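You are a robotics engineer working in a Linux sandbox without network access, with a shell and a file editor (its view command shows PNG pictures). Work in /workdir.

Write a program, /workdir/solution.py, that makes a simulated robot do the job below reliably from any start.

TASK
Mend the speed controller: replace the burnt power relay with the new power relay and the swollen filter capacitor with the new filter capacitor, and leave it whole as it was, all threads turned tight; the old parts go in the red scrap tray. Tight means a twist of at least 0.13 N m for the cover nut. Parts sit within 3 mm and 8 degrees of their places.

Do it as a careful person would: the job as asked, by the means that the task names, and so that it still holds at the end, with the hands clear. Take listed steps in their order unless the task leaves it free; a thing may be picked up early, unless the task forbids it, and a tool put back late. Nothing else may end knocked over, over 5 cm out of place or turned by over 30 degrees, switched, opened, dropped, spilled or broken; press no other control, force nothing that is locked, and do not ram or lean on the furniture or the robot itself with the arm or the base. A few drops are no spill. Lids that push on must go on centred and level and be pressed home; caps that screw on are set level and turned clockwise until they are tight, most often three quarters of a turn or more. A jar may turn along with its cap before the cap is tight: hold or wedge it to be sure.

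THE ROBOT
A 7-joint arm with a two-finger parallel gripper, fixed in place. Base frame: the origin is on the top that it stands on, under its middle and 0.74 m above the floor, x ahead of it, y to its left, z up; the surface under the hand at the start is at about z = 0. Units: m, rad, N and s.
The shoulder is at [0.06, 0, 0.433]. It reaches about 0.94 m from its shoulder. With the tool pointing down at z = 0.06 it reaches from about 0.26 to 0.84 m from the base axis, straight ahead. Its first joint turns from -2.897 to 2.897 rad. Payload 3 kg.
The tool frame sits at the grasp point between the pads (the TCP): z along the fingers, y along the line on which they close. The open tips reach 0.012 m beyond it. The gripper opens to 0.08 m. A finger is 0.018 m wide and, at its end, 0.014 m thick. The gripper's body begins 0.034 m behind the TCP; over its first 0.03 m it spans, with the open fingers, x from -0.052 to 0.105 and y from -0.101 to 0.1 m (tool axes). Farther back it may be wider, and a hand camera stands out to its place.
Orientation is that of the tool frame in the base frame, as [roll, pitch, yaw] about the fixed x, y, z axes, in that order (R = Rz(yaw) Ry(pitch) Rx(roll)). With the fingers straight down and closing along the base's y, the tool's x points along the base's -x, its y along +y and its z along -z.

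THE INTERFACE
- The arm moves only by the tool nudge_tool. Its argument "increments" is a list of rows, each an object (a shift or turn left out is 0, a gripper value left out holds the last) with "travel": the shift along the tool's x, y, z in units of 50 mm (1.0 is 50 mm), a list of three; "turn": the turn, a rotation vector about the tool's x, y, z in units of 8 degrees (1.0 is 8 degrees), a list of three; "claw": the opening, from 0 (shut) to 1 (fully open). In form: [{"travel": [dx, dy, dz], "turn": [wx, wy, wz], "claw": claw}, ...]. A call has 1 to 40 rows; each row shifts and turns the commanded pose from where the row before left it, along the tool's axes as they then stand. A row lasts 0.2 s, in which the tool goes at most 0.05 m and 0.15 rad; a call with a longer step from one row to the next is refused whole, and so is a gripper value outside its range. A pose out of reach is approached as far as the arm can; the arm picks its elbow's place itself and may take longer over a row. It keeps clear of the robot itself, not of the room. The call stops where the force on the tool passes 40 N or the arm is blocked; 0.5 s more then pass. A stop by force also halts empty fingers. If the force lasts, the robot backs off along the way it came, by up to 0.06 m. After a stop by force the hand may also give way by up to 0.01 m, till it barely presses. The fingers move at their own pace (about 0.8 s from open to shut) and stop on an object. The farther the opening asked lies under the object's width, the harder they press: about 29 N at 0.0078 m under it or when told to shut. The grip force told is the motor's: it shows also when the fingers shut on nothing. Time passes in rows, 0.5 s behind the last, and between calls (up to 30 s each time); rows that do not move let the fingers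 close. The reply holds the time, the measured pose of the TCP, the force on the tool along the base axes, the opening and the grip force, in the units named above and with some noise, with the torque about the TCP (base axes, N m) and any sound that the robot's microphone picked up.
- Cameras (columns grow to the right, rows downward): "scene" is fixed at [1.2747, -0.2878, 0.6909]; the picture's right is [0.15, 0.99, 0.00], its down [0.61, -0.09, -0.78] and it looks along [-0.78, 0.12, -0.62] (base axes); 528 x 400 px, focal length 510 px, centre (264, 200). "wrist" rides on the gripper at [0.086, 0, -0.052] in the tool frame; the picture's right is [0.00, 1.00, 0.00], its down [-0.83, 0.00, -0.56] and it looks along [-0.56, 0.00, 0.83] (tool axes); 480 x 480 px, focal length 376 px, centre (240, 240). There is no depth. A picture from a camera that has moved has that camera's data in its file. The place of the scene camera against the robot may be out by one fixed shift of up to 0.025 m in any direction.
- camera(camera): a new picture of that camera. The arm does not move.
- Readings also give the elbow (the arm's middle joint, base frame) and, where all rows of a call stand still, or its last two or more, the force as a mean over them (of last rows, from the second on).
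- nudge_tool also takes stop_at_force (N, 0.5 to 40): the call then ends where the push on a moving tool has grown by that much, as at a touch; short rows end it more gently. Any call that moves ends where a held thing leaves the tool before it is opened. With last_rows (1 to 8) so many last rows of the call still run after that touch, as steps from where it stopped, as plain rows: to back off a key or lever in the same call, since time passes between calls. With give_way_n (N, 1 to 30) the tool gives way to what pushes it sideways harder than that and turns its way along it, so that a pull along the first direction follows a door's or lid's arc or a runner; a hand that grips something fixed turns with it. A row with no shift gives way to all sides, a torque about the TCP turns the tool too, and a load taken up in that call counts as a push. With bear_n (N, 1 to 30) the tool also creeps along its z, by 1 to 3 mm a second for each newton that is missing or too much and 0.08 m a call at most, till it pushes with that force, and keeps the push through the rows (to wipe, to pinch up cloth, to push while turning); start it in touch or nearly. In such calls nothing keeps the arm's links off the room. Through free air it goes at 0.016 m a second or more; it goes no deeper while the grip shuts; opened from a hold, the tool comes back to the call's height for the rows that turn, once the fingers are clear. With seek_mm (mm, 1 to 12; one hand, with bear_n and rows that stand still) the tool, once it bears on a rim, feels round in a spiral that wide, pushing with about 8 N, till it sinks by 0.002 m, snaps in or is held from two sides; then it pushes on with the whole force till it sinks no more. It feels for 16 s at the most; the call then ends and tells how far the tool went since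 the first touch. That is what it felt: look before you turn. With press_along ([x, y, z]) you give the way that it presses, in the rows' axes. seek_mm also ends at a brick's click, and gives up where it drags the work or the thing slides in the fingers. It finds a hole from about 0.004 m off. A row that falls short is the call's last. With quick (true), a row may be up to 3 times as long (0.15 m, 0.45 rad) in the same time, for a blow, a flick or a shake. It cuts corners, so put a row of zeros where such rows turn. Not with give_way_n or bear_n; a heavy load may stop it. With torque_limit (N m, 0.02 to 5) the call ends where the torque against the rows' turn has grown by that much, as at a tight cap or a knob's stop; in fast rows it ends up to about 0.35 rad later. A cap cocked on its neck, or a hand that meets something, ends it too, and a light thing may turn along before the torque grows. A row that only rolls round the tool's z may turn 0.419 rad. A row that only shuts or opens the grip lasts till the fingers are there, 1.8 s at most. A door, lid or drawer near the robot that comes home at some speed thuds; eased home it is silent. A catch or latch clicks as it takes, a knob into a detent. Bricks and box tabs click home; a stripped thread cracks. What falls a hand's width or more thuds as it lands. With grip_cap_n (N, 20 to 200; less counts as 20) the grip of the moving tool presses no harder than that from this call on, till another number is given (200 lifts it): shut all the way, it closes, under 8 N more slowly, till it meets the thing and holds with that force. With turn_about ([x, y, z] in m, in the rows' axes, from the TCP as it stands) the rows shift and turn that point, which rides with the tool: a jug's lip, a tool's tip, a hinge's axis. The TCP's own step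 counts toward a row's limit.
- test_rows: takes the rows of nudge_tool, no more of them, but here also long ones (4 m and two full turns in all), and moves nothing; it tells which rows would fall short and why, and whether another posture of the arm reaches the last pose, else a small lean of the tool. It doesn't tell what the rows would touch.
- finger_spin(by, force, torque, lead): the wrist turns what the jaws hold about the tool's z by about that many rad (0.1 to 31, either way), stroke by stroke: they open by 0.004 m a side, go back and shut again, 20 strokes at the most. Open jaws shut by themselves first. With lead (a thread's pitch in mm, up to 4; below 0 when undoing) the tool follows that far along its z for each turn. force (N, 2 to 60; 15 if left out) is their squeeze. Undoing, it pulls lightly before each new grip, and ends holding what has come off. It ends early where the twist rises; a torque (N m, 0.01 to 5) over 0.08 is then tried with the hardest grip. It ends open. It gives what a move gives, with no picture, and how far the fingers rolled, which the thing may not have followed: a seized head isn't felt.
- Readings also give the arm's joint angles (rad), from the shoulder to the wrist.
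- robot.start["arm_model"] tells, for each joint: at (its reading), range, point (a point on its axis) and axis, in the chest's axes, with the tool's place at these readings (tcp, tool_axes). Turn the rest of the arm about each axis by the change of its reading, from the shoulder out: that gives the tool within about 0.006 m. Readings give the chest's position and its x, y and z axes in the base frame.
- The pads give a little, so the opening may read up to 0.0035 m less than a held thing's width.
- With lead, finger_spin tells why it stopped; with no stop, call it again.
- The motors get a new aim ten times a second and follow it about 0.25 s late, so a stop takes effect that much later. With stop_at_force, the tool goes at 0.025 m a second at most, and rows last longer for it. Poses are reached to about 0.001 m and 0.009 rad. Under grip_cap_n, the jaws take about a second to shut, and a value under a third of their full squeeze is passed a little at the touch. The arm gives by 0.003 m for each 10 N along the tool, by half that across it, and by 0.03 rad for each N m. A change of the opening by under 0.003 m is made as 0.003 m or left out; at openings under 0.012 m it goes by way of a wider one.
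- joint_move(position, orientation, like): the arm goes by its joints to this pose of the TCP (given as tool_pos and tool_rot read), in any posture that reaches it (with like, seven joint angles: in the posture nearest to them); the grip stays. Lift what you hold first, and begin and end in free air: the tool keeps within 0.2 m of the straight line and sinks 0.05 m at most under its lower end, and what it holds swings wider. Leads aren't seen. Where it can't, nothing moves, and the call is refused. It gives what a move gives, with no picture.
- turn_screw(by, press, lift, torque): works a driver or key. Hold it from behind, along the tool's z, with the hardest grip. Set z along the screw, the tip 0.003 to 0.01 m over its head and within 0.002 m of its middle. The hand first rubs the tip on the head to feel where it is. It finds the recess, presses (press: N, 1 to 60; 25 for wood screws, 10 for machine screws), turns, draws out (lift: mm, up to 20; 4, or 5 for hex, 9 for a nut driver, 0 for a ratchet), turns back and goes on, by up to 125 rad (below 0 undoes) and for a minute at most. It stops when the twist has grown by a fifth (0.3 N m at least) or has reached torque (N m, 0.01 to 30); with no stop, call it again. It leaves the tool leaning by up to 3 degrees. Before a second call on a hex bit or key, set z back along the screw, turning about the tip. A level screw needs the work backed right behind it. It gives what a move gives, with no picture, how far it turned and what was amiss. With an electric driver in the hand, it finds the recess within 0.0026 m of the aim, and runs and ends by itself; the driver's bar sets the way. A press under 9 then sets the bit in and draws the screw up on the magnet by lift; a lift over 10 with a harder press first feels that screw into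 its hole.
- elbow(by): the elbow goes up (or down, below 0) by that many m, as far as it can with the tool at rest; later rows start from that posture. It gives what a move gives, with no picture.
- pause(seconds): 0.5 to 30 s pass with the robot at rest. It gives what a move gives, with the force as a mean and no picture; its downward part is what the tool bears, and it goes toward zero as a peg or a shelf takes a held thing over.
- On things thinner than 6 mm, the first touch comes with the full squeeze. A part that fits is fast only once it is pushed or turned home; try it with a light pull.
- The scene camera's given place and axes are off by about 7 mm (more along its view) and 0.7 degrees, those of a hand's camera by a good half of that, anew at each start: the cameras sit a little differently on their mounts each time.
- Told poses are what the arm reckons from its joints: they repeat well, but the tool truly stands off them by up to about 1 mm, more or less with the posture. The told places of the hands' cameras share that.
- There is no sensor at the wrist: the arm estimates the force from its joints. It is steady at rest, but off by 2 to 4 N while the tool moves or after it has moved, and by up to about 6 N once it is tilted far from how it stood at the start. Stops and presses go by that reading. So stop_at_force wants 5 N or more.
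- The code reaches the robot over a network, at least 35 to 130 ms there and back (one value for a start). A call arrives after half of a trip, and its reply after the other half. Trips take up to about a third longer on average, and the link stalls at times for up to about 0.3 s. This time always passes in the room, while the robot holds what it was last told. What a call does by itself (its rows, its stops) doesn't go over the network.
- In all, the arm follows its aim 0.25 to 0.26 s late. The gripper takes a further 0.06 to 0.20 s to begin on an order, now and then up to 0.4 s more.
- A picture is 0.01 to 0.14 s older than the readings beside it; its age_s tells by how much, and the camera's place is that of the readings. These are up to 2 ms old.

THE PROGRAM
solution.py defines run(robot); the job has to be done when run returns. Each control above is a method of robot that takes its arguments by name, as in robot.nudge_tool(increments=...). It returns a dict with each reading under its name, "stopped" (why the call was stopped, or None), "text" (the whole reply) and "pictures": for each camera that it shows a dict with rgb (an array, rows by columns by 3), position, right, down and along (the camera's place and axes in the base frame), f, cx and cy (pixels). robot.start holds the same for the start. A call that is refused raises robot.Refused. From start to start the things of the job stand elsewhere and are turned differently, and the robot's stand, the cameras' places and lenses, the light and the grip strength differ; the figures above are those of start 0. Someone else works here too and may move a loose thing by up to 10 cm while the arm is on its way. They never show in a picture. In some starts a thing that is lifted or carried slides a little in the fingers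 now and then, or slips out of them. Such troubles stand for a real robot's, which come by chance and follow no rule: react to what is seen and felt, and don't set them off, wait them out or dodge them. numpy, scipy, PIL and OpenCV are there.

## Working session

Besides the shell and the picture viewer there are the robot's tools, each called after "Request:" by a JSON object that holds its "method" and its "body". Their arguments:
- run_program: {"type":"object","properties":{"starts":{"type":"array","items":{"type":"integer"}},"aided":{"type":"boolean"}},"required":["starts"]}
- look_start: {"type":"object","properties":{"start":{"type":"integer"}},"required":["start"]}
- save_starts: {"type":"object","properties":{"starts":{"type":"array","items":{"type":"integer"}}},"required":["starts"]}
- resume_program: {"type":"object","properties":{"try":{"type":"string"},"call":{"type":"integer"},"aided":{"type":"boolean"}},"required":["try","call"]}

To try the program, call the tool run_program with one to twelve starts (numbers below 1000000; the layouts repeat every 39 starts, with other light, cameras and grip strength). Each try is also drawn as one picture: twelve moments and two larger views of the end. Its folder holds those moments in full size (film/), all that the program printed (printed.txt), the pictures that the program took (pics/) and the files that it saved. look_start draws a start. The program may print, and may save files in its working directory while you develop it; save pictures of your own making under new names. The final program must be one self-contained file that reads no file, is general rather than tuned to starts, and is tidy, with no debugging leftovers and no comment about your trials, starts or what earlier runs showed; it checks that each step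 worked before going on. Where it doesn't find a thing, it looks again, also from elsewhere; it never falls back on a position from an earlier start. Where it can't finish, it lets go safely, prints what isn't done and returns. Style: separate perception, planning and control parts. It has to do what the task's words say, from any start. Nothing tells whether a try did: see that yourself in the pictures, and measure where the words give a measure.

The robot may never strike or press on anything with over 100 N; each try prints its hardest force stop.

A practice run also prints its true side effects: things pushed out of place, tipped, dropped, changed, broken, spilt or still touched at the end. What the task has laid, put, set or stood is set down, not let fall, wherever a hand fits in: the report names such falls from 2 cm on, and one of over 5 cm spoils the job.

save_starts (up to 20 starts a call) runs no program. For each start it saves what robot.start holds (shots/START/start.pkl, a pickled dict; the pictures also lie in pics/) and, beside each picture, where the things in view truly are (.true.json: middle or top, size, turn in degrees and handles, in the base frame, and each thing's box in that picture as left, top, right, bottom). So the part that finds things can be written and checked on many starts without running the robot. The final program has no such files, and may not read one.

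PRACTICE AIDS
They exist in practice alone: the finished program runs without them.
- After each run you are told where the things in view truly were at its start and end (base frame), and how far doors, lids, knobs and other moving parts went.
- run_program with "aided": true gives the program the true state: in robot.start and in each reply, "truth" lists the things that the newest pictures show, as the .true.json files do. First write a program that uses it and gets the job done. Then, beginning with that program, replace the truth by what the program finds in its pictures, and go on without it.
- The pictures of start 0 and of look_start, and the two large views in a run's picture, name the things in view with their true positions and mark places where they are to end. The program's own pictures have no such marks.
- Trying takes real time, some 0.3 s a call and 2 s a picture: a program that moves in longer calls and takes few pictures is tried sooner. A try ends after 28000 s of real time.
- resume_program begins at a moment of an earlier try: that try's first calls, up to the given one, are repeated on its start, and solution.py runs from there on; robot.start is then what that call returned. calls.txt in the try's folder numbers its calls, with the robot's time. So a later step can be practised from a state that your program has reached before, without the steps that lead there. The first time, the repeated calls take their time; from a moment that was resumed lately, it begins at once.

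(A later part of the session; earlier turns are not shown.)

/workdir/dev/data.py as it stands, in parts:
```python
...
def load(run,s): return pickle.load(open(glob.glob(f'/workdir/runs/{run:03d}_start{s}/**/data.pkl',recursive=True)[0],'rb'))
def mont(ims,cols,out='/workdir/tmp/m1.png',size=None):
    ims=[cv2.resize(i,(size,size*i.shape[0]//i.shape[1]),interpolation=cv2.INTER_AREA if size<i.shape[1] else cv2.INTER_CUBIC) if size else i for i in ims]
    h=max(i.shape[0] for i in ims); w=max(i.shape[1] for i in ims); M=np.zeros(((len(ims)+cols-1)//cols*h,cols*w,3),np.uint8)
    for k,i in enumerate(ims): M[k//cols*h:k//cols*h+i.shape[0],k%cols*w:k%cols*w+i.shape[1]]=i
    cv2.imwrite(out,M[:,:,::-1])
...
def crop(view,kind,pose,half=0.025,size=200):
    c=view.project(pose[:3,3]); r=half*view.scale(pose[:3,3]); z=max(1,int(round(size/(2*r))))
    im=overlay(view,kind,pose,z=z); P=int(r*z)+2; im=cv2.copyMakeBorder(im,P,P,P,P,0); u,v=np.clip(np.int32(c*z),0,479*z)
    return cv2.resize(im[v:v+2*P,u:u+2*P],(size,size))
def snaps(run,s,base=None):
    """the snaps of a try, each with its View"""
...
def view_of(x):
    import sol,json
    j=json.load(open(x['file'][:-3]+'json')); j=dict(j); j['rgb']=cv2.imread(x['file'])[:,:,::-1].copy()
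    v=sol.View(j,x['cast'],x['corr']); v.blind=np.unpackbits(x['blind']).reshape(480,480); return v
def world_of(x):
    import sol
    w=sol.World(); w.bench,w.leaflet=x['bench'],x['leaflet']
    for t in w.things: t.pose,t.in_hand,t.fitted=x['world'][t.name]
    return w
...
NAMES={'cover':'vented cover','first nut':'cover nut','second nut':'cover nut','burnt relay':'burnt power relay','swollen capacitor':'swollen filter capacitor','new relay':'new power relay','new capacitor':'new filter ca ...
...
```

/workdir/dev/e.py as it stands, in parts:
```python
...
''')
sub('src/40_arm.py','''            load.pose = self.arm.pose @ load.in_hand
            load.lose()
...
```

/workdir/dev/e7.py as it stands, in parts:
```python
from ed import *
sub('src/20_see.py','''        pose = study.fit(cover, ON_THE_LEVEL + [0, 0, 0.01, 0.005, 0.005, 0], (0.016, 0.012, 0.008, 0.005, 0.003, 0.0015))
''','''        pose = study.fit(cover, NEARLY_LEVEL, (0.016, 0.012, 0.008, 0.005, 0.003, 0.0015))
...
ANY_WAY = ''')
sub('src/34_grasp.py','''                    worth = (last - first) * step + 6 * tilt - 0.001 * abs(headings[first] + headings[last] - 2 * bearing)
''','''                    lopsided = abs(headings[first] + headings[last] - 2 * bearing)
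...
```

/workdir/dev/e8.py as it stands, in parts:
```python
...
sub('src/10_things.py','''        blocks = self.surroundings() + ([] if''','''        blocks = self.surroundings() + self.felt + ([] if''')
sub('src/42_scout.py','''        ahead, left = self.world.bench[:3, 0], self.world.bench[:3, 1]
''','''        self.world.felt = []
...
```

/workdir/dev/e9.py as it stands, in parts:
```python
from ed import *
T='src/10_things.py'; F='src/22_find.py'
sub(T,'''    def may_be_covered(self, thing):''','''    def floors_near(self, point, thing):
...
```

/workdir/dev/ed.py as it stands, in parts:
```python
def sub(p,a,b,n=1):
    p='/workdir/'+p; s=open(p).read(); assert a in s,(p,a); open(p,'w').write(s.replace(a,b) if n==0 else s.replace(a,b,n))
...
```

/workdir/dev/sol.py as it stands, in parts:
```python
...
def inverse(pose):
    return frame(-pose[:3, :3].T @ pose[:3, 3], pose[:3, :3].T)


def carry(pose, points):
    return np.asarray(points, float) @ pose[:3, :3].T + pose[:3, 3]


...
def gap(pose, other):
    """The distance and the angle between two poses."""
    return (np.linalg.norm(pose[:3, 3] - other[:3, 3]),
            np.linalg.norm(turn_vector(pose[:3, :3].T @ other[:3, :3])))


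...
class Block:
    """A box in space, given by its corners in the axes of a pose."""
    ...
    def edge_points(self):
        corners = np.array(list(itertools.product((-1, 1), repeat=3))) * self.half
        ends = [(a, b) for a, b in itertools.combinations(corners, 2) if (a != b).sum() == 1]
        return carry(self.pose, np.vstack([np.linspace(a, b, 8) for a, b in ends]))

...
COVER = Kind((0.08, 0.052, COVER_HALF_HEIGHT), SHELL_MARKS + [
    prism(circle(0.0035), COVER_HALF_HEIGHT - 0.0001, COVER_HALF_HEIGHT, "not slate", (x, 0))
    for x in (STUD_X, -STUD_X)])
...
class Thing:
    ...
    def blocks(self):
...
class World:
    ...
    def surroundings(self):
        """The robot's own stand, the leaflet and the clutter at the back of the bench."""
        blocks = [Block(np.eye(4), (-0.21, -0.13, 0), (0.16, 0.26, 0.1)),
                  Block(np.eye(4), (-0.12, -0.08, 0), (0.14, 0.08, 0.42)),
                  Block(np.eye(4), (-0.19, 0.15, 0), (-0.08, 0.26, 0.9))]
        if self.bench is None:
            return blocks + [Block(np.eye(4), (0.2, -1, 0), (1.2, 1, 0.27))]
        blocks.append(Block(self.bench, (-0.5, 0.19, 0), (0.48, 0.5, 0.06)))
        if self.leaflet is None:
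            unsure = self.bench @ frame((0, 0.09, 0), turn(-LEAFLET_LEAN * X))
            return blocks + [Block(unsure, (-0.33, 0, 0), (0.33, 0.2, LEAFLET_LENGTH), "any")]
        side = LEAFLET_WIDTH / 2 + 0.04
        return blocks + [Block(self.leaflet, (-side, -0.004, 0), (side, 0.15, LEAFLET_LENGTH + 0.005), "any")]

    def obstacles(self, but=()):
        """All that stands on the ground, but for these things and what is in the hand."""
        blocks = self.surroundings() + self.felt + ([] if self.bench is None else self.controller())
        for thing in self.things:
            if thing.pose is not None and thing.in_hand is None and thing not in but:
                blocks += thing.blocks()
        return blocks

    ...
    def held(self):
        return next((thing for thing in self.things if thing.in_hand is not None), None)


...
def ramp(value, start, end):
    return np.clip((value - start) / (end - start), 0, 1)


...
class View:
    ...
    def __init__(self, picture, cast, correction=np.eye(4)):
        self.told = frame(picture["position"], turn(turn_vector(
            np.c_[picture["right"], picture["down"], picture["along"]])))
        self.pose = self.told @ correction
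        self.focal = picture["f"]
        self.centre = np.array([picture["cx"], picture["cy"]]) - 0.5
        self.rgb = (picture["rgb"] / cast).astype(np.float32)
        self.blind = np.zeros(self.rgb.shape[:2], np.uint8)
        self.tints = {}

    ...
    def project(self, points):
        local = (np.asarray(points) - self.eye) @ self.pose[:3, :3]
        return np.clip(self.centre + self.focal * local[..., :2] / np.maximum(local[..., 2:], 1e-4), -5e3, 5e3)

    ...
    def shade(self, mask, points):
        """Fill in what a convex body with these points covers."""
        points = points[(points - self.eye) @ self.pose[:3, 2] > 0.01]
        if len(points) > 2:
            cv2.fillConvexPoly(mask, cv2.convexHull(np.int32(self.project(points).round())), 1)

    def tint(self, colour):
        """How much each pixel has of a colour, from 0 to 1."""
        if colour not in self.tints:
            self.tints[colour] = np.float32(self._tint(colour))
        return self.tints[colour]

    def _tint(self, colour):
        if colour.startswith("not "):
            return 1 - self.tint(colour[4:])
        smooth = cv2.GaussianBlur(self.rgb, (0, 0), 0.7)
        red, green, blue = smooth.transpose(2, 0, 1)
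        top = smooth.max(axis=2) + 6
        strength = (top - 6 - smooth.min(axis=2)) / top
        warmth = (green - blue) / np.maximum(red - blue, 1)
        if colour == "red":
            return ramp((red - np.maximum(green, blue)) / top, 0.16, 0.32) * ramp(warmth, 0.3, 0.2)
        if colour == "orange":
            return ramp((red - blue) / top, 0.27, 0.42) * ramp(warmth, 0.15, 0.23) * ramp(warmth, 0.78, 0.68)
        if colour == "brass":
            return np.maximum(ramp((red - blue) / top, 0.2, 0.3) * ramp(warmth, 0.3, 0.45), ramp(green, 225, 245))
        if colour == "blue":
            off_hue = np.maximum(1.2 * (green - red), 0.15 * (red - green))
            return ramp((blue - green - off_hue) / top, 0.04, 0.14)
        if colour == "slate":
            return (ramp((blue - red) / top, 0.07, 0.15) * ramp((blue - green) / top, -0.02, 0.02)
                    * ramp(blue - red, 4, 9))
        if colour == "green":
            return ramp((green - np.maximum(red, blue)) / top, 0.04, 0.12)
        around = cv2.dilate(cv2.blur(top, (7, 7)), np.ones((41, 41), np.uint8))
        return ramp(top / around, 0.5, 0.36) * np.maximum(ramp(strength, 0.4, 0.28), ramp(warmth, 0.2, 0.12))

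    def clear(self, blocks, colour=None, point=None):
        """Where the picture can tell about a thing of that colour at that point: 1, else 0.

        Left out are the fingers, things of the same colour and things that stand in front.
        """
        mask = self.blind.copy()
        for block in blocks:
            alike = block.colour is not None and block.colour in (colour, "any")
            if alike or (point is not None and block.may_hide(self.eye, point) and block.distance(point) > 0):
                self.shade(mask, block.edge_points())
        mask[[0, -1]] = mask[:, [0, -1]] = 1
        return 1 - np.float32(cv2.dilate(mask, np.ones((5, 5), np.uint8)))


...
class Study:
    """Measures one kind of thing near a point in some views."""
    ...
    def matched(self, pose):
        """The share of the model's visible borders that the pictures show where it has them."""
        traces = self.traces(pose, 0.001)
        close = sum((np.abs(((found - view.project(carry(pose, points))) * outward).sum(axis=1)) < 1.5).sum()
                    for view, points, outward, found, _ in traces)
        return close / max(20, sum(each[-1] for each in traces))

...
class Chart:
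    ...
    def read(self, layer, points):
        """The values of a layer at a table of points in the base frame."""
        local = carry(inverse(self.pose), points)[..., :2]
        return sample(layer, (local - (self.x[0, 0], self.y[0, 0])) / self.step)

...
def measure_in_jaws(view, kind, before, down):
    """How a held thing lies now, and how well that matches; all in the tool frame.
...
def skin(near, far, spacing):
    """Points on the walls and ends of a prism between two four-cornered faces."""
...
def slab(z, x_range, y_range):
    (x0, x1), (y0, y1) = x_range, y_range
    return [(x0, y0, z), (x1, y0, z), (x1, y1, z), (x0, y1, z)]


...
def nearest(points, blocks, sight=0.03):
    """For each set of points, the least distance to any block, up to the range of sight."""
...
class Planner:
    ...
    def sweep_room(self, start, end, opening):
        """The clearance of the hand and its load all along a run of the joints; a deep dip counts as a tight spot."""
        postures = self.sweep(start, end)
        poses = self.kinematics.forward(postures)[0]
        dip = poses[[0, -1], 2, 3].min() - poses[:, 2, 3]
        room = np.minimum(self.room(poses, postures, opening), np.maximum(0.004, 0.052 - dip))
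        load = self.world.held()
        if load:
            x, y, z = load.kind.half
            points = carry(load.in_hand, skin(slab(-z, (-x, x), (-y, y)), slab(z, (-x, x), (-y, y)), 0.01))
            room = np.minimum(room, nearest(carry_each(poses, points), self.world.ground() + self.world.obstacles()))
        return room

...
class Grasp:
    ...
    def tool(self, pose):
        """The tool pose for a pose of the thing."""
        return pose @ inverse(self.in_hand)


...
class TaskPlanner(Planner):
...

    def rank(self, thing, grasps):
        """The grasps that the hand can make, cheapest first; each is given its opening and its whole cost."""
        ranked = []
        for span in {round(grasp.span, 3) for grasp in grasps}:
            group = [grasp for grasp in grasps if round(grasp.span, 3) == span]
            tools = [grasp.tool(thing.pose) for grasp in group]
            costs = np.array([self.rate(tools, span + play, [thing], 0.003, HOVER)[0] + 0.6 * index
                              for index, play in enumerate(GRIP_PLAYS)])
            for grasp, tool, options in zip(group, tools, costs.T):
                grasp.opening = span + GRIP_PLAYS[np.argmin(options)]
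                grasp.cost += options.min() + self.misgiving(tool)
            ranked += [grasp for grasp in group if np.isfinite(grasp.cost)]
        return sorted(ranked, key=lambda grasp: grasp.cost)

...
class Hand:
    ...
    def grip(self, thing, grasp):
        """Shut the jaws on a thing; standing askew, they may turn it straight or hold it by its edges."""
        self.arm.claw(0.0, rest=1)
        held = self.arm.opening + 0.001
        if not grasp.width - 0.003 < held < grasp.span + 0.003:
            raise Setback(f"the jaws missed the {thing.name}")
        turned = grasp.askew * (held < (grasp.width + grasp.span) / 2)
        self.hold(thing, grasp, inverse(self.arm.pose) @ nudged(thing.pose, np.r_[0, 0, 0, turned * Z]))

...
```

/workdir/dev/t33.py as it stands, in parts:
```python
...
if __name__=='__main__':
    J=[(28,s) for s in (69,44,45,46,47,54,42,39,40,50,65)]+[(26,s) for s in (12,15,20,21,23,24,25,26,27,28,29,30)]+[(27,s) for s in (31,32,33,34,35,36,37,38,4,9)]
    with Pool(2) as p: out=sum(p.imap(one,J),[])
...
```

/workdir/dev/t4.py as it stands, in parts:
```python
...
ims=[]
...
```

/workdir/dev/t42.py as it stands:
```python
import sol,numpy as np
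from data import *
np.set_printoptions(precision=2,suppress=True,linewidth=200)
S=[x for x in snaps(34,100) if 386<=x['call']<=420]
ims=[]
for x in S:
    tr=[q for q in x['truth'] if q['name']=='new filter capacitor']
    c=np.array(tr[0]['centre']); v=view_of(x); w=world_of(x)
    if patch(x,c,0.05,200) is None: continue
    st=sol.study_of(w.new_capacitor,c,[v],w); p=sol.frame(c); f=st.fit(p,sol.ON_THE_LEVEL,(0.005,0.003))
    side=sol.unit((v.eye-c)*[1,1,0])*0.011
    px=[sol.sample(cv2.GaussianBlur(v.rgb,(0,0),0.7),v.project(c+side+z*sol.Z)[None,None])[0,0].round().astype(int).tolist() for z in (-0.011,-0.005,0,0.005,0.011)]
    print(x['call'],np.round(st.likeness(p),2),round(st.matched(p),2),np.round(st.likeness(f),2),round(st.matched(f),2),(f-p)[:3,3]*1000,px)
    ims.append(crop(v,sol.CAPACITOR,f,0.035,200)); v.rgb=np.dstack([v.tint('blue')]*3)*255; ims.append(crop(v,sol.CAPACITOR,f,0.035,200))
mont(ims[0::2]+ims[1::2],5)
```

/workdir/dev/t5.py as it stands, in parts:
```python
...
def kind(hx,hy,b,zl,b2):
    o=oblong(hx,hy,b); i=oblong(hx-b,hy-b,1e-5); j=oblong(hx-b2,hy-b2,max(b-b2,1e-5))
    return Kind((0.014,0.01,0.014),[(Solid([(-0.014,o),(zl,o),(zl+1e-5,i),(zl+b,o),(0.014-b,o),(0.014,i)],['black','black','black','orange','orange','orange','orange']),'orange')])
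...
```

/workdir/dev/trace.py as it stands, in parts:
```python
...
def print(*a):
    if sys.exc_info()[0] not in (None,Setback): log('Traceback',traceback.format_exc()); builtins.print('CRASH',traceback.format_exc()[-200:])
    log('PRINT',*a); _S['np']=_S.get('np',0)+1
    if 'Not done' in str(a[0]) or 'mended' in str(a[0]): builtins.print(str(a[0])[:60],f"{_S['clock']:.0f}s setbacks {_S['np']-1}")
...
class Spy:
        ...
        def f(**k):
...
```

View /workdir/tmp/m1.png

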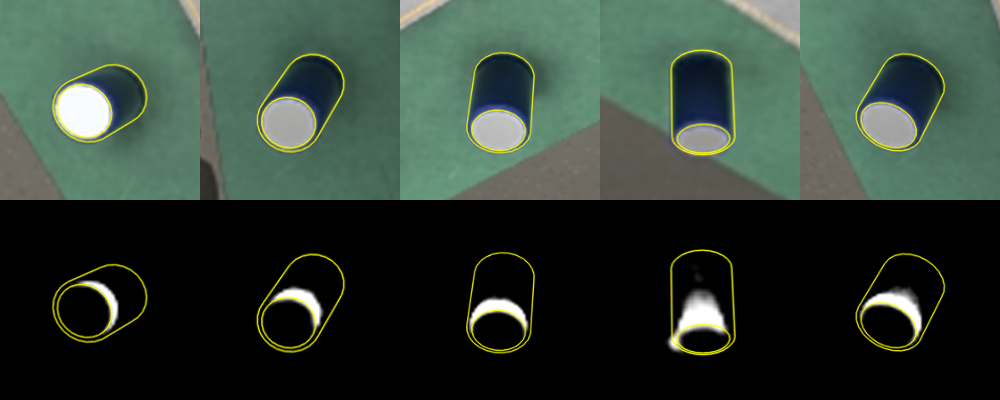

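```bash
cd /workdir; sed -n 60,123p src/30_kin.py; cat dev/t32.py | head -20; cat dev/plansim.py | head -60
```

```text
    def _guess(self, poses):
        bearing = np.arctan2(poses[:, 1, 3], poses[:, 0, 3] - self.points[0, 0])
        heading = np.arctan2(-poses[:, 0, 1], poses[:, 1, 1])
        middle = (self.low[6] + self.high[6]) / 2
        postures = np.tile([0, 0.7, 0, 1.8, 0, 0.7, 0], (len(poses), 1))
        postures[:, 0] = bearing
        postures[:, 6] = (bearing - heading - middle + np.pi) % (2 * np.pi) - np.pi + middle
        return postures

    def strain(self, postures):
        """How awkward the postures are: 0 well inside all limits, about 1 at one or with the wrist straight."""
        room = np.c_[np.minimum(postures - self.low, self.high - postures), np.abs(postures[:, 5])]
        return (np.maximum(0, 1 - room / 0.35) ** 2).sum(axis=1) + 0.3 * np.abs(postures[:, 2])


def skin(near, far, spacing):
    """Points on the walls and ends of a prism between two four-cornered faces."""
    near, far = np.array(near, float), np.array(far, float)
    counts = [2 + int(np.linalg.norm(edge) / spacing) for edge in
              (near[1] - near[0], near[3] - near[0], far[0] - near[0])]
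    a, b, c = (part.reshape(-1, 1) for part in np.meshgrid(*(np.linspace(0, 1, n) for n in counts)))
    ends = [(1 - b) * ((1 - a) * face[0] + a * face[1]) + b * ((1 - a) * face[3] + a * face[2])
            for face in (near, far)]
    return ((1 - c) * ends[0] + c * ends[1])[((a % 1 == 0) | (b % 1 == 0) | (c % 1 == 0))[:, 0]]


def slab(z, x_range, y_range):
    (x0, x1), (y0, y1) = x_range, y_range
    return [(x0, y0, z), (x1, y0, z), (x1, y1, z), (x0, y1, z)]


CAMERA_CORNERS = [(0.094, -0.049), (0.106, -0.067), (0.087, -0.081), (0.074, -0.062)]
HAND_BODY = np.vstack([
    skin(slab(-0.034, (-0.02, 0.02), (-0.1, 0.1)), slab(-0.06, (-0.025, 0.025), (-0.101, 0.101)), 0.009),
    skin(slab(-0.075, (-0.028, 0.028), (-0.1, 0.1)), slab(-0.105, (-0.032, 0.032), (-0.1, 0.1)), 0.02),
    skin(slab(-0.044, (-0.052, -0.029), (-0.016, 0.016)), slab(-0.08, (-0.052, -0.029), (-0.016, 0.016)), 0.01),
    skin([(x, -0.013, z) for x, z in CAMERA_CORNERS], [(x, 0.013, z) for x, z in CAMERA_CORNERS], 0.009),
    skin(slab(-0.07, (0.07, 0.08), (-0.008, 0.008)), slab(-0.095, (0.03, 0.04), (-0.008, 0.008)), 0.012),
    skin(slab(-0.12, (-0.04, 0.04), (-0.09, 0.04)), slab(-0.17, (-0.04, 0.04), (-0.09, 0.04)), 0.025),
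])


def finger_points(opening):
    """Points on both fingers in the tool frame."""
    inner = opening / 2
    finger = skin(slab(0.012, (-0.009, 0.009), (inner, inner + 0.014)),
                  slab(-0.034, (-0.011, 0.011), (inner, inner + 0.026)), 0.008)
    return np.vstack([finger, finger * [1, -1, 1]])


def nearest(points, blocks, sight=0.03):
    """For each set of points, the least distance to any block, up to the range of sight."""
    least = np.full(points.shape[:-1], sight)
    for block in blocks:
        low = points[..., 2] < block.top + sight
        least[low] = np.minimum(least[low], block.distance(points[low]))
    return least.min(axis=-1)


def carry_each(poses, points):
    return points @ poses[:, :3, :3].transpose(0, 2, 1) + poses[:, None, :3, 3]


import sys,importlib,numpy as np
from data import *
import sol,sol_old
from multiprocessing import Pool
def groups(S):
    out=[]
    for i,x in enumerate(S):
        key='ov' if 'overview' in x['by'] else 'in' if 'inspect' in x['by'] else None
        if key is None or 'find_bench' in x['by']: continue
        if out and out[-1][0]==key and out[-1][1][-1]==i-1 and len(out[-1][1])<3: out[-1][1].append(i)
        else: out.append((key,[i]))
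    return [(k,g) for k,g in out if len(g)==3]
def one(a):
    run,s=a; S=snaps(run,s); res=[]; nov=0
    for key,g in groups(S):
        G=[S[i] for i in g]; x=G[-1]
        pose,ih,fit=x['world']['new relay']
        trs=[q for y in G for q in y['truth'] if q['name']=='new power relay']
        if fit or ih is not None or not trs: continue
        tr=trs[0]; c=np.array(tr['centre'])
import sys,json,time,glob,pickle; sys.path.insert(0,'/workdir/dev')
from sol import *
def setup(s,rng):
    st=pickle.load(open(f'/workdir/shots/{s}/start.pkl','rb')); T={}
    for f in glob.glob(f'/workdir/shots/{s}/**/*.true.json',recursive=True):
        j=json.load(open(f)); j=j['things'] if isinstance(j,dict) else j
        for t in j: T.setdefault(t['name'],t)
    w=World(); c=T['vented cover']; b=level((*c['centre'][:2],0),c['yaw']*DEG)
    if b[:2,0]@b[:2,3]>0: b=b@level((0,0,0),np.pi)
    w.assume_closed(b); w.chart=bench_chart(b,0.003); x,y=w.chart.x,w.chart.y
    w.bare_table=np.float32((abs(x)<0.48)&(y>-0.21)&(y<0.15)&~((abs(x)<0.305)&(y>-0.135)&(y<0.12)))
    w.leaflet=b@frame((0,0.14,0),turn(-LEAFLET_LEAN*X))
    t=T.get('scrap tray'); w.tray.pose=level(t['centre'],t['yaw']*DEG) if t else b@frame((0.19,0.02,0.019))
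    for th,n in ((w.new_relay,'new power relay'),(w.new_capacitor,'new filter capacitor')):
        t=T.get(n) or dict(centre=carry(b,(0.15 if th is w.new_relay else 0.22,-0.085,0.02)),tilt=90)
        R=turn((rng.integers(2)*np.pi+t.get('yaw',0)*DEG)*Z)@turn(t['tilt']*DEG*(X if th.kind.is_round or t['centre'][2]<0.02 else Y))
        th.pose=th.kind.resting(frame(t['centre'],R),w.floor_under(np.array(t['centre']),th))
    return w,TaskPlanner(Kinematics(st),w)
import os; FLIP=os.environ.get("FLIP")
def sim(s):
    w,pl=setup(s%39,np.random.default_rng(s)); out=[]; H=[]; B=lambda p:tuple((carry(inverse(w.bench),p[:3,3])[:2]*100).round().astype(int).tolist())
    class M(Mechanic):
        def __init__(s): s.planner,s.world=pl,w
        def transfer(s,thing,grasps,goals_for):
            g=pl.choose(thing,grasps,goals_for)
            if not g: r=pl.rank(thing,grasps); out.append(f'x{len(r)}/{len(goals_for(r[0])) if r else 0}'); return False
            a=g.tool(thing.pose); out.append(f'a{g.askew/DEG:.0f}') if g.askew else 0; thing.in_hand=g.in_hand; goal=pl.goal_from(pl.kinematics.solve([shifted(a,(0.071 if thing.kind is COVER and thing.fitted else 0.035)*Z)])[0][0],thing,g,goals_for(g),0.075 if thing.kind is COVER and not thing.fitted else 0.06 if len(goals_for(g)) in (1,18) else 0.035); tl=lambda p:int(np.degrees(np.arcsin(p[2,0])))
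            out.append(f'{tl(a)}>{tl(g.tool(goal))}{B(goal)}'.replace(' ','')); thing.in_hand=g.in_hand; a0=shifted(a,(0.071 if thing.kind is COVER and thing.fitted else 0.035)*Z); b0=shifted(g.tool(goal),(0.075 if thing.kind is COVER and not thing.fitted else 0.06 if goal[2,3]>0.04 else 0.035)*Z)
            try:
                r=pl.route(pl.kinematics.solve([a0])[0][0],b0,g.width); H.append((thing.name.split()[-1][:3],int(1000*max([p[2,3] for p,_ in r]+[a0[2,3]])),int(1000*max(a0[2,3],b0[2,3]))))
            except Setback as e: H.append((thing.name,999,0))
            thing.in_hand=None; thing.pose=thing.kind.resting(goal,goal[2,3]-thing.kind.extent(goal)); thing.fitted=False; return True
    m=M(); t0=time.time(); S=[]
    try:
        for n in w.nuts:
            k=pl.strokes(n,n.place); S.append(k); g=Grasp(inverse(k.pose(n.place,k.high))@n.pose,0.022,Z,0); GG=m.parking(n)(g); goal=GG[np.argmin(pl.goal_costs(n,g,GG))][0]; n.pose=goal; n.fitted=False
            out.append(f'N{k.tilt/DEG:.0f}/{k.span:.1f}{B(goal)}'.replace(' ',''))
        out.append('C'); m.bring(w.cover,m.parking(w.cover))
        for old,new,place,L in ((w.old_relay,w.new_relay,RELAY_PLACE,'R'),(w.old_capacitor,w.new_capacitor,CAPACITOR_PLACE,'K')):
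            out.append('|'+L); sp=pl.tray_spots(old); m.bring(old,lambda g:pl.goals_on(sp,old.kind,g)); out[-1]=out[-1].split('(')[0]
            pose=w.bench@frame((*place,BOARD_TOP+new.kind.half[2])); G=[(pose@level((0,0,0),y*DEG),0) for y in (range(0,360,20) if new.kind.is_round else [0])]
            for i in range(6):
                if new.upright and m.transfer(new,grasps_on(new.kind,new.pose,SMALL_TILTS),lambda g:G): out[-1]=out[-1].split('(')[0]; new.fitted=True; break
                m.lay_better(new,lambda g:G,SMALL_TILTS)
            else: raise Setback('never')
        seat=w.bench@frame((0,0,COVER_SEAT)); out.append('|')
        if not m.transfer(w.cover,grasps_on(COVER,w.cover.pose,SMALL_TILTS),lambda g:[(seat,0)]): raise Setback('cover')
        out.pop()
        for n,k in zip(w.nuts,S):
            if FLIP: n.pose=NUT.resting(n.pose@frame(rotation=turn(np.pi*X)),n.place[2]-0.0065)
            w.cover.pose=seat; w.cover.fitted=True; w.old_relay.fitted=False; tip=carry(w.bench,((STUD_X if n is w.nuts[0] else -STUD_X),0,NUT_ON_TIP))
            seats=lambda g:[(level(tip,k.high-np.arctan2(-g.in_hand[1,0],g.in_hand[1,1])),0)]; out.append('|n')
            for i in range(6):
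                if n.upright and m.transfer(n,grasps_on(NUT,n.pose,[k.tilt/DEG]),seats): out[-1]=out[-1].split('(')[0]; n.fitted=True; break
                m.lay_better(n,seats,[k.tilt/DEG])
            else: raise Setback('nut')
    except Setback as e: out.append(f'FAIL {e}')
    if os.environ.get('HIGH'): return f'{s} '+' '.join(f'{n}{a}/{b}' for n,a,b in H if a>max(b+25,150))+' '+(out[-1] if 'FAIL' in out[-1] else '')
    return f'{s} '+' '.join(out)+f' {time.time()-t0:.0f}s'
if __name__=='__main__':
```

```bash
cd /workdir/dev; cat > e10.py <<'E'
from ed import *
G='src/34_grasp.py'; S='src/20_see.py'; C='src/42_scout.py'; A='src/40_arm.py'
sub(G,'''    def rank(self, thing, grasps):''','''    def shuts_freely(self, thing, grasp):
        """Whether nothing else stands between the open fingers and the thing."""
        way = (grasp.width / 2 + 0.001, grasp.opening / 2)
        points = skin(slab(0.012, (-0.009, 0.009), way), slab(-0.012, (-0.009, 0.009), way), 0.003)
        points = carry(grasp.tool(thing.pose), np.vstack([points, points * [1, -1, 1]]))
        return nearest(points, self.world.obstacles([thing])) > 0

    def rank(self, thing, grasps):''')
sub(G,'''ranked += [grasp for grasp in group if np.isfinite(grasp.cost)]''','''ranked += [grasp for grasp in group if np.isfinite(grasp.cost) and self.shuts_freely(thing, grasp)]''')
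sub(S,'''        self.blind = np.zeros(self.rgb.shape[:2], np.uint8)
''','''        self.blind, self.on_cover = np.zeros((2, *self.rgb.shape[:2]), np.uint8)
''')
sub(S,'''            return ramp((blue - green - off_hue) / top, 0.04, 0.14)
''','''            # Over the green table, a capacitor's glossy side takes on much the colour of the cover.
            mirroring = ramp(cv2.blur(self.tint("green"), (61, 61)), 0.05, 0.15) * (1 - self.on_cover)
            return np.maximum(ramp((blue - green - off_hue) / top, 0.04, 0.14), mirroring * self.tint("slate"))
''')
sub(C,'''        load = self.world.held()
        if load:
            view.shade(view.blind, Block(self.arm.pose @ load.in_hand, -load.kind.half, load.kind.half).edge_points())
        return view''','''        load, cover = self.world.held(), self.world.cover
        if load:
            view.shade(view.blind, Block(self.arm.pose @ load.in_hand, -load.kind.half, load.kind.half).edge_points())
        if cover.pose is not None:
            view.shade(view.on_cover, Block(cover.pose, -COVER.half - 0.004, COVER.half + 0.004).edge_points())
        return view''')
sub(A,'''grasp.width - 0.003 < held < grasp.span + 0.003''','''grasp.width - 0.003 < held < grasp.span + 0.002''')
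sub('dev/data.py','''.reshape(480,480); return v''','''.reshape(480,480)
    c=x['world']['cover'][0]
    if c is not None and hasattr(v,'on_cover'): v.shade(v.on_cover,sol.Block(c,-sol.COVER.half-0.004,sol.COVER.half+0.004).edge_points())
    return v''')
E
cp sol.py sol_old.py; python3 e10.py; cd ..; dev/mk.sh dev/trace.py; cd dev; awk 'length>120' sol.py; python3 t42.py; grep -h "grip o" ../runs/03[24]*/log.txt | awk '{for(i=1;i<=NF;i++){if($i~/^o0/)o=$i; if($i~/^askew/)a=$i}; print o,a}' | sort | uniq -c | awk '{printf "%s:%s:%s ",$2,$3,$1}'
```

```text
386 [0.7  1.07] 0.84 [0.75 1.07] 0.85 [-0.34  0.6  -0.  ] [[47, 69, 63], [38, 57, 56], [34, 53, 54], [32, 50, 55], [30, 47, 64]]
389 [0.82 1.06] 0.99 [0.83 1.05] 0.99 [-0.18  0.31 -0.  ] [[20, 36, 42], [20, 34, 42], [19, 33, 44], [17, 32, 47], [17, 31, 55]]
404 [0.86 1.06] 0.99 [0.87 1.06] 1.0 [-0.34 -0.57 -0.  ] [[19, 35, 48], [18, 33, 44], [20, 36, 51], [19, 35, 55], [20, 36, 64]]
416 [0.85 1.1 ] 0.79 [0.83 1.12] 0.79 [ 2.01  0.38 -0.  ] [[10, 23, 40], [13, 26, 44], [17, 32, 53], [19, 36, 64], [30, 45, 82]]
419 [0.87 1.06] 0.96 [0.87 1.06] 0.96 [ 0.31  0.24 -0.  ] [[19, 34, 52], [17, 31, 43], [17, 31, 48], [17, 32, 55], [17, 33, 62]]
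o0.0191:askew0:1 o0.0192:askew0:10 o0.0193:askew0:4 o0.0194:askew0:22 o0.0196:askew0:2 o0.0197:askew0:1 o0.0198:askew0:1 o0.0205:askew0:3 o0.0206:askew0:11 o0.0207:askew0:22 o0.0208:askew0:14 o0.0209:askew0:26 o0.021:askew0:16 o0.0211:askew0:16 o0.0212:askew0:6 o0.0213:askew0:2 o0.0231:askew0:1 o0.0235:askew0:1 o0.0235:askew14:1 o0.0271:askew0:1 o0.0272:askew0:3 o0.0273:askew0:2 o0.0274:askew0:14 o0.0275:askew-14:1 o0.0275:askew0:12 o0.0275:askew14:1 o0.0276:askew0:13 o0.0277:askew0:10 o0.0292:askew0:1 o0.0293:askew0:2 o0.0294:askew0:1 o0.0295:askew0:1 o0.0364:askew-28:1 o0.0367:askew-28:1 o0.0397:askew0:6 o0.0398:askew0:32 o0.0399:askew0:15 o0.04:askew0:5 
```

View /workdir/tmp/m1.png

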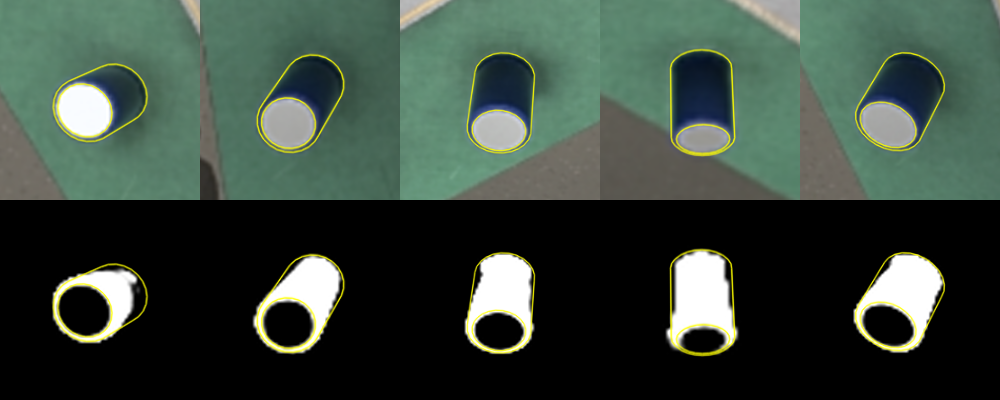

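```bash
cd /workdir/dev; sed -i 's/J=\[(28,s)/J=[(34,s) for s in (90,91,92,93,94,95,96,97,99,101)]+[(28,s)/' t33.py; timeout 570 python3 t33.py ../tmp/s10.pkl; python3 t34.py ../tmp/s10.pkl 0.3,0.15 | grep capac
```

```text
  new capacitor in 0 46 lost 0 wrong 0 [0.28 0.28 0.28 0.28 0.28]
  new capacitor in 1 73 lost 0 wrong 0 [0.1  0.11 0.11 0.12 0.12]
  new capacitor in 2 2 lost 0 wrong 0 [0.39 0.44]
  new capacitor ov 0 4 lost 0 wrong 0 [-0.05 -0.03 -0.02  0.13] 34/91/208 26/24/202 26/25/163
  new capacitor ov 1 39 lost 0 wrong 0 [0.   0.01 0.01 0.01 0.01] 34/94/164 34/96/227 34/97/161
  new capacitor ov 2 1 lost 0 wrong 0 [0.11]
  swollen capacitor in 0 37 lost 0 wrong 0 [0.24 0.25 0.25 0.26 0.26]
  swollen capacitor in 1 2 lost 0 wrong 0 [0.14 0.19]
```

```bash
cd /workdir/dev; cat > t43.py <<'E'
import sol,sol_old,numpy as np,pickle,glob
from data import *
from multiprocessing import Pool
def one(a):
    run,s=a; out=[]
    S=snaps(run,s)
    st=pickle.load(open(sorted(glob.glob(f'/workdir/runs/{run:03d}_start{s}/state*.pkl'),key=lambda f:int(f.split('state')[-1][:-4]))[1],'rb'))
    for x in S:
        by=x['by'][-1]
        for name in ('new capacitor','swollen capacitor'):
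            pose,ih,fit=x['world'][name]
            tr=[q for q in x['truth'] if q['name']==NAMES[name]]
            if not tr: continue
            c=np.array(tr[0]['centre']); r=[]
            if by=='measure_load' and ih is not None:
                for m in (sol_old,sol):
                    v=view_of(x); v.__class__=m.View; v.pose=st['mount']@x['corr']; v.blind=0*v.blind
                    p,mt=m.measure_in_jaws(v,m.CAPACITOR if name[0]=='n' else m.SWOLLEN_CAPACITOR,ih,-x['tool'][2,:3])
                    r+=[np.linalg.norm(((x['tool']@p)[:3,3]-c))*1000,mt,p]
                out.append((name,'load',run,s,x['call'],r[0],r[1],r[3],r[4],sol.gap(r[2],r[5])[0]*1000))
            elif by=='recheck' and pose is not None and np.linalg.norm((x['tool']-pose)[:2,3])<0.02:
                for m in (sol_old,sol):
                    v=view_of(x); v.__class__=m.View; w=world_of(x); t=[t for t in w.things if t.name==name][0]
                    sd=m.Study([v],t.kind,t.place,w.obstacles(but=[t])); p=sd.fit(pose,m.ON_THE_LEVEL)
                    r+=[np.linalg.norm((p[:3,3]-c)[:2])*1000,sd.matched(p),p]
                out.append((name,'re',run,s,x['call'],r[0],r[1],r[3],r[4],sol.gap(r[2],r[5])[0]*1000))
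    return out
if __name__=='__main__':
    J=[(34,s) for s in (90,91,92,93,94,95,96,97,99,100,101)]+[(32,s) for s in range(78,89)]+[(28,s) for s in (44,45,46,47,54,42,39,50)]
    with Pool(2) as p: O=sum(p.map(one,J),[])
    for n in ('new capacitor','swollen capacitor'):
        for k in ('load','re'):
            A=np.array([o[5:] for o in O if o[0]==n and o[1]==k])
            print(n,k,len(A),'err old/new',A[:,0].mean().round(2),A[:,2].mean().round(2),'max',A[:,0].max().round(1),A[:,2].max().round(1),'m',A[:,1].mean().round(2),A[:,3].mean().round(2),'min',np.sort(A[:,1])[:3].round(2),np.sort(A[:,3])[:3].round(2),'shift',np.sort(A[:,4])[-4:].round(1))
    print([(o[:5],np.round(o[5:],2)) for o in O if o[7]>o[5]+1 or o[8]<o[6]-0.15])
E
timeout 570 python3 t43.py
```

```text
new capacitor load 140 err old/new 1.43 1.4 max 4.6 4.1 m 0.72 0.75 min [0.48 0.48 0.48] [0.39 0.48 0.48] shift [0.8 0.8 1.1 1.5]
new capacitor re 73 err old/new 0.92 0.89 max 2.2 2.2 m 0.87 0.91 min [0.32 0.43 0.54] [0.68 0.69 0.72] shift [0.4 0.5 0.6 1.7]
swollen capacitor load 63 err old/new 3.05 2.9 max 4.1 4.0 m 0.61 0.63 min [0.44 0.46 0.46] [0.46 0.46 0.5 ] shift [0.7 0.7 0.8 0.9]
swollen capacitor re 33 err old/new 0.79 0.78 max 1.7 1.8 m 0.7 0.84 min [0.59 0.65 0.68] [0.66 0.78 0.79] shift [0.1 0.1 0.2 0.3]
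[(('new capacitor', 'load', 34, 100, 378), array([2.27, 0.58, 2.85, 0.39, 1.51]))]
```

```bash
cd /workdir/dev; cat > t44.py <<'E'
import sol,numpy as np,pickle
from data import *
np.set_printoptions(precision=2,suppress=True,linewidth=200)
D=pickle.load(open('../tmp/s10.pkl','rb')); ims=[]; F=[]
for d in D:
    if d['name']!='new capacitor' or d['key']!='ov': continue
    far=[r for r in d['R'] if np.linalg.norm(r[3][:3,3]-d['c'])>0.03 and r[1]>0.4]
    if far:
        r=max(far,key=lambda r:r[0]); F.append((r[0],r,d))
F.sort(key=lambda f:-f[0]); print(len(F),np.array([f[0] for f in F]))
for _,r,d in F[:6]:
    S=[x for x in snaps(d['run'],d['s']) if x['call']<=d['call']][-3:]
    print(d['run'],d['s'],d['call'],np.array(r[:3]),sol.carry(sol.inverse(S[0]['bench']),r[3][:3,3])*1000,r[3][:3,2],r[4],S[0]['world']['cover'][0] is not None and sol.carry(sol.inverse(S[0]['bench']),S[0]['world']['cover'][0][:3,3])*1000)
    x=min(S,key=lambda x:np.linalg.norm(view_of(x).project(r[3][:3,3])-240)); v=view_of(x)
    ims.append(crop(v,sol.CAPACITOR,r[3],0.06,170)); v.rgb=np.dstack([v.tint('blue'),v.tint('blue'),v.on_cover])*255; ims.append(crop(v,sol.CAPACITOR,r[3],0.06,170))
mont(ims[0::2]+ims[1::2],6)
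E
python3 t44.py
```

```text
42 [0.92 0.86 0.83 0.82 0.82 0.82 0.82 0.82 0.81 0.81 0.81 0.81 0.81 0.81 0.81 0.81 0.81 0.8  0.8  0.8  0.8  0.8  0.79 0.79 0.79 0.79 0.79 0.79 0.79 0.78 0.78 0.77 0.77 0.77 0.76 0.75 0.75 0.75 0.75
 0.75 0.75 0.71]
26 27 165 [0.92 0.56 0.64] [ 510.8  -161.04   11.  ] [-0.03 -1.   -0.  ] -1.2597452438839474e-09 [ 0.  0. 48.]
34 90 222 [0.86 0.84 0.35] [508.03 184.32  11.  ] [ 0.71  0.71 -0.  ] 1.2984470443289098e-10 [ 0. -0. 48.]
26 26 166 [0.83 0.92 0.37] [511.89 146.32  11.  ] [-0.71 -0.71  0.  ] 5.480076305935944e-10 [ 0.  0. 48.]
34 91 208 [0.82 0.81 0.44] [511.08 114.02  11.  ] [ 0.01 -1.   -0.  ] 2.3885523246780505e-10 [ 0.  0. 48.]
27 4 525 [0.82 0.75 0.45] [511.24  57.52  11.  ] [ 0.71 -0.71  0.  ] 3.870308067088768e-10 [359.68  68.89  28.  ]
27 38 169 [0.82 0.7  0.32] [510.02  73.43  11.  ] [ 0.  1. -0.] 6.608353413095625e-10 [ 0.  0. 48.]
```

View /workdir/tmp/m1.png

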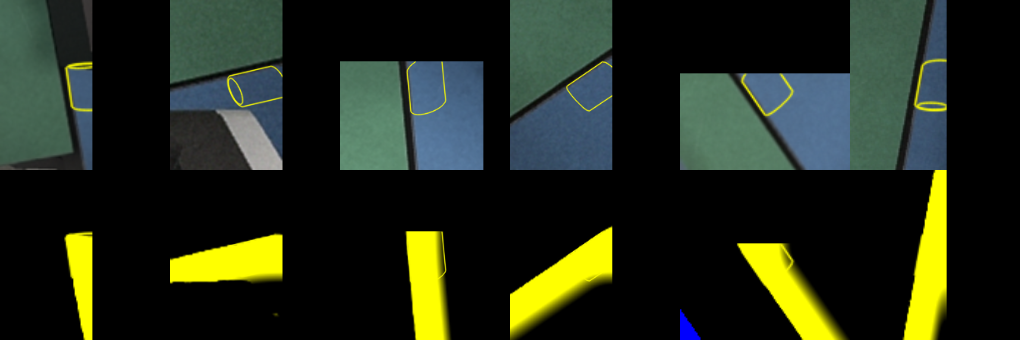

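```bash
cd /workdir/dev; cat > e11.py <<'E'
from ed import *
S='src/20_see.py'
sub(S,'''            # Over the green table, a capacitor's glossy side takes on much the colour of the cover.
            mirroring = ramp(cv2.blur(self.tint("green"), (61, 61)), 0.05, 0.15) * (1 - self.on_cover)
            return np.maximum(ramp((blue - green - off_hue) / top, 0.04, 0.14), mirroring * self.tint("slate"))
''','''            return np.maximum(ramp((blue - green - off_hue) / top, 0.04, 0.14), self._mirroring_table(top))
''')
sub(S,'''    def clear(self, blocks''','''    def _mirroring_table(self, brightness):
        """Over the green table, the glossy side of a blue thing looks dark and much like the cover."""
        green_around, light_around = (cv2.blur(self.tint("green") * weight, (61, 61)) for weight in (1, brightness))
        dark = ramp(brightness * green_around / (light_around + 1e-6), 0.8, 0.65)
        return self.tint("slate") * dark * ramp(green_around, 0.05, 0.15) * (1 - self.on_cover)

    def clear(self, blocks''')
E
python3 e11.py; cd ..; dev/mk.sh dev/trace.py; cd dev; awk 'length>120' sol.py; python3 t42.py | cut -c1-70;  timeout 560 python3 t33.py ../tmp/s10.pkl; python3 t34.py ../tmp/s10.pkl 0.3,0.15 | grep capac; python3 t44.py
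```

```text
386 [0.49 1.07] 0.29 [0.51 1.07] 0.3 [-0.55  0.29 -0.  ] [[47, 69, 63]
389 [0.73 1.06] 0.46 [0.76 1.05] 0.43 [-0.32  0.33 -0.  ] [[20, 36, 42
404 [0.82 1.06] 0.56 [0.83 1.07] 0.57 [-0.43 -0.4  -0.  ] [[19, 35, 48
416 [0.81 1.1 ] 0.63 [0.83 1.07] 0.65 [ 1.82  0.19 -0.  ] [[10, 23, 40
419 [0.84 1.06] 0.5 [0.83 1.06] 0.5 [ 0.13  0.11 -0.  ] [[19, 34, 52],
  new capacitor in 0 46 lost 0 wrong 0 [0.25 0.28 0.29 0.29 0.29]
  new capacitor in 1 73 lost 0 wrong 0 [0.09 0.1  0.11 0.11 0.12]
  new capacitor in 2 2 lost 0 wrong 0 [0.36 0.44]
  new capacitor ov 0 4 lost 0 wrong 0 [0.81 0.89 0.91 0.96]
  new capacitor ov 1 39 lost 0 wrong 0 [-0.    0.    0.01  0.01  0.02] 34/94/164 34/97/161 34/99/216
  new capacitor ov 2 1 lost 0 wrong 0 [0.19]
  swollen capacitor in 0 37 lost 0 wrong 0 [0.24 0.25 0.25 0.26 0.26]
  swollen capacitor in 1 2 lost 0 wrong 0 [0.14 0.19]
30 [0.67 0.35 0.31 0.13 0.11 0.1  0.1  0.09 0.09 0.08 0.08 0.08 0.08 0.06 0.06 0.06 0.06 0.06 0.06 0.06 0.05 0.05 0.05 0.05 0.05 0.04 0.04 0.04 0.01 0.  ]
26 29 166 [0.67 0.73 0.21] [504.81 184.2   11.  ] [0.16 0.99 0.  ] -3.1328475057212923e-10 [ 0.  0. 48.]
28 46 164 [0.35 1.08 0.14] [504.3  86.9  15. ] [-0.  0.  1.] 4.93388715300247e-11 [-0.  0. 48.]
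27 35 167 [0.31 1.01 0.16] [503.89  82.33  11.  ] [ 0.54  0.84 -0.  ] 3.285596048702155e-10 [ 0. -0. 48.]
26 20 165 [0.13 1.06 0.16] [513.82 -34.23  15.  ] [0. 0. 1.] -1.2981104646064834e-09 [-0.  0. 48.]
34 96 227 [0.11 1.08 0.11] [ 495.54 -174.56   15.  ] [0. 0. 1.] 1.7314323065564796e-10 [ 0.  0. 48.]
26 28 180 [0.1  1.09 0.11] [ 490.46 -172.     15.  ] [ 0. -0.  1.] -6.42909874642994e-11 [ 0.  0. 48.]
```

```bash
cd /workdir/dev; cat > e12.py <<'E'
from ed import *
S='src/20_see.py'
sub(S,'''ramp(brightness * green_around / (light_around + 1e-6), 0.8, 0.65)''','''ramp(cv2.erode(brightness, np.ones((5, 5))) * green_around / (light_around + 1e-6), 0.75, 0.6)''')
E
python3 e12.py; cd ..; dev/mk.sh dev/trace.py; cd dev; awk 'length>120' sol.py; python3 t42.py | cut -c1-70;  timeout 560 python3 t33.py ../tmp/s10.pkl; python3 t34.py ../tmp/s10.pkl 0.3,0.15 | grep capac; python3 t44.py | head -4; python3 - <<'E'
import pickle,numpy as np
D=pickle.load(open('../tmp/s10.pkl','rb')); M={}
for d in D:
    g=[r for r in d['R'] if np.linalg.norm(r[3][:3,3]-d['c'])<0.006 and r[0]>0.5 and r[1]>0.4]
    if g: M.setdefault((d['name'].split()[-1],d['key']),[]).append(max(g,key=lambda r:r[0]+0.3*r[2])[2])
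for k in M: print(k,np.sort(M[k])[:5].round(2))
E
```

```text
386 [0.52 1.07] 0.33 [0.53 1.06] 0.32 [-0.43  0.36 -0.  ] [[47, 69, 63
389 [0.74 1.06] 0.49 [0.77 1.06] 0.47 [-0.3   0.29 -0.  ] [[20, 36, 42
404 [0.82 1.06] 0.57 [0.83 1.07] 0.57 [-0.45 -0.4  -0.  ] [[19, 35, 48
416 [0.83 1.1 ] 0.67 [0.84 1.08] 0.69 [ 1.74  0.08 -0.  ] [[10, 23, 40
419 [0.84 1.06] 0.5 [0.84 1.06] 0.52 [ 0.13  0.13 -0.  ] [[19, 34, 52]
  new capacitor in 0 46 lost 0 wrong 0 [0.25 0.28 0.28 0.29 0.29]
  new capacitor in 1 73 lost 0 wrong 0 [0.09 0.1  0.11 0.11 0.12]
  new capacitor in 2 2 lost 0 wrong 0 [0.37 0.44]
  new capacitor ov 0 4 lost 0 wrong 0 [0.81 0.89 0.91 0.96]
  new capacitor ov 1 39 lost 0 wrong 0 [0.   0.01 0.01 0.01 0.02] 34/94/164 34/97/161 34/99/216
  new capacitor ov 2 1 lost 0 wrong 0 [0.17]
  swollen capacitor in 0 37 lost 0 wrong 0 [0.24 0.25 0.25 0.26 0.26]
  swollen capacitor in 1 2 lost 0 wrong 0 [0.14 0.19]
42 [0.76 0.42 0.42 0.36 0.33 0.29 0.28 0.28 0.27 0.27 0.27 0.26 0.25 0.25 0.24 0.24 0.24 0.24 0.23 0.23 0.22 0.22 0.21 0.21 0.2  0.2  0.2  0.2  0.19 0.19 0.19 0.16 0.16 0.16 0.15 0.15 0.15 0.14 0.14
 0.14 0.13 0.13]
26 29 166 [0.76 0.57 0.7 ] [511.97 181.12  11.  ] [ 0.72 -0.69  0.  ] -3.618614435874079e-11 [ 0.  0. 48.]
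27 35 167 [0.42 0.83 0.29] [511.16  77.57  15.  ] [0. 0. 1.] -1.257620882433308e-09 [ 0. -0. 48.]
('relay', 'ov') [0.25 0.26 0.29 0.31 0.33]
('capacitor', 'ov') [0.54 0.58 0.59 0.64 0.65]
('nut', 'ov') [0.72 0.73 0.73 0.75 0.76]
('relay', 'in') [0.3  0.31 0.33 0.33 0.34]
('capacitor', 'in') [0.65 0.69 0.71 0.71 0.73]
('nut', 'in') [0.78 0.81 0.85 0.86 0.86]
```

```bash
cd /workdir/dev; cat > e13.py <<'E'
from ed import *
S='src/20_see.py'; T='src/10_things.py'
s=open('/workdir/'+S).read(); a=s.index('    def _mirroring_table'); b=s.index('    def clear(self, blocks'); open('/workdir/'+S,'w').write(s[:a]+s[b:])
sub(S,'''            return np.maximum(ramp((blue - green - off_hue) / top, 0.04, 0.14), self._mirroring_table(top))
''','''            # Where it mirrors the green table, a capacitor's glossy side has much the colour of the cover.
            mirroring = ramp(cv2.blur(self.tint("green"), (61, 61)), 0.05, 0.15) * (1 - self.on_cover)
            return np.maximum(ramp((blue - green - off_hue) / top, 0.04, 0.14), mirroring * self.tint("slate"))
''')
sub(T,'''"""The robot's own stand, the leaflet and the clutter at the back of the bench."""''','''"""The robot's own stand with its blue top, the leaflet and the clutter at the back of the bench."""''')
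sub(T,'''        blocks.append(Block(self.bench, (-0.5, 0.19, 0), (0.48, 0.5, 0.06)))
''','''        blocks += [Block(self.bench, (-0.5, 0.19, 0), (0.48, 0.5, 0.06)),
                   Block(self.bench, (0.49, -0.3, -0.01), (0.58, 0.36, -0.002), "blue")]
''')
E
python3 e13.py; cd ..; dev/mk.sh dev/trace.py; cd dev; awk 'length>120' sol.py; timeout 560 python3 t33.py ../tmp/s10.pkl; python3 t34.py ../tmp/s10.pkl 0.3,0.15 | grep capac; python3 t44.py
```

```text
  new capacitor in 0 46 lost 0 wrong 0 [0.28 0.28 0.28 0.28 0.28]
  new capacitor in 1 73 lost 0 wrong 0 [0.1  0.11 0.11 0.12 0.12]
  new capacitor in 2 2 lost 0 wrong 0 [0.39 0.44]
  new capacitor ov 0 4 lost 0 wrong 0 [0.81 0.89 0.91 0.96]
  new capacitor ov 1 39 lost 0 wrong 0 [0.   0.01 0.01 0.01 0.01] 34/94/164 34/96/227 34/97/161
  new capacitor ov 2 1 lost 0 wrong 0 [0.27]
  swollen capacitor in 0 37 lost 0 wrong 0 [0.24 0.25 0.25 0.26 0.26]
  swollen capacitor in 1 2 lost 0 wrong 0 [0.14 0.19]
2 [0.04 0.  ]
34 92 162 [0.04 1.06 0.02] [-22.48  -9.07  91.  ] [ 0. -0.  1.] -4.428657718325013e-10 [ 0.  0. 48.]
26 15 162 [0.   1.06 0.  ] [60.52 30.05 91.  ] [0. 0. 1.] 0.0 [ 0.  0. 48.]
```

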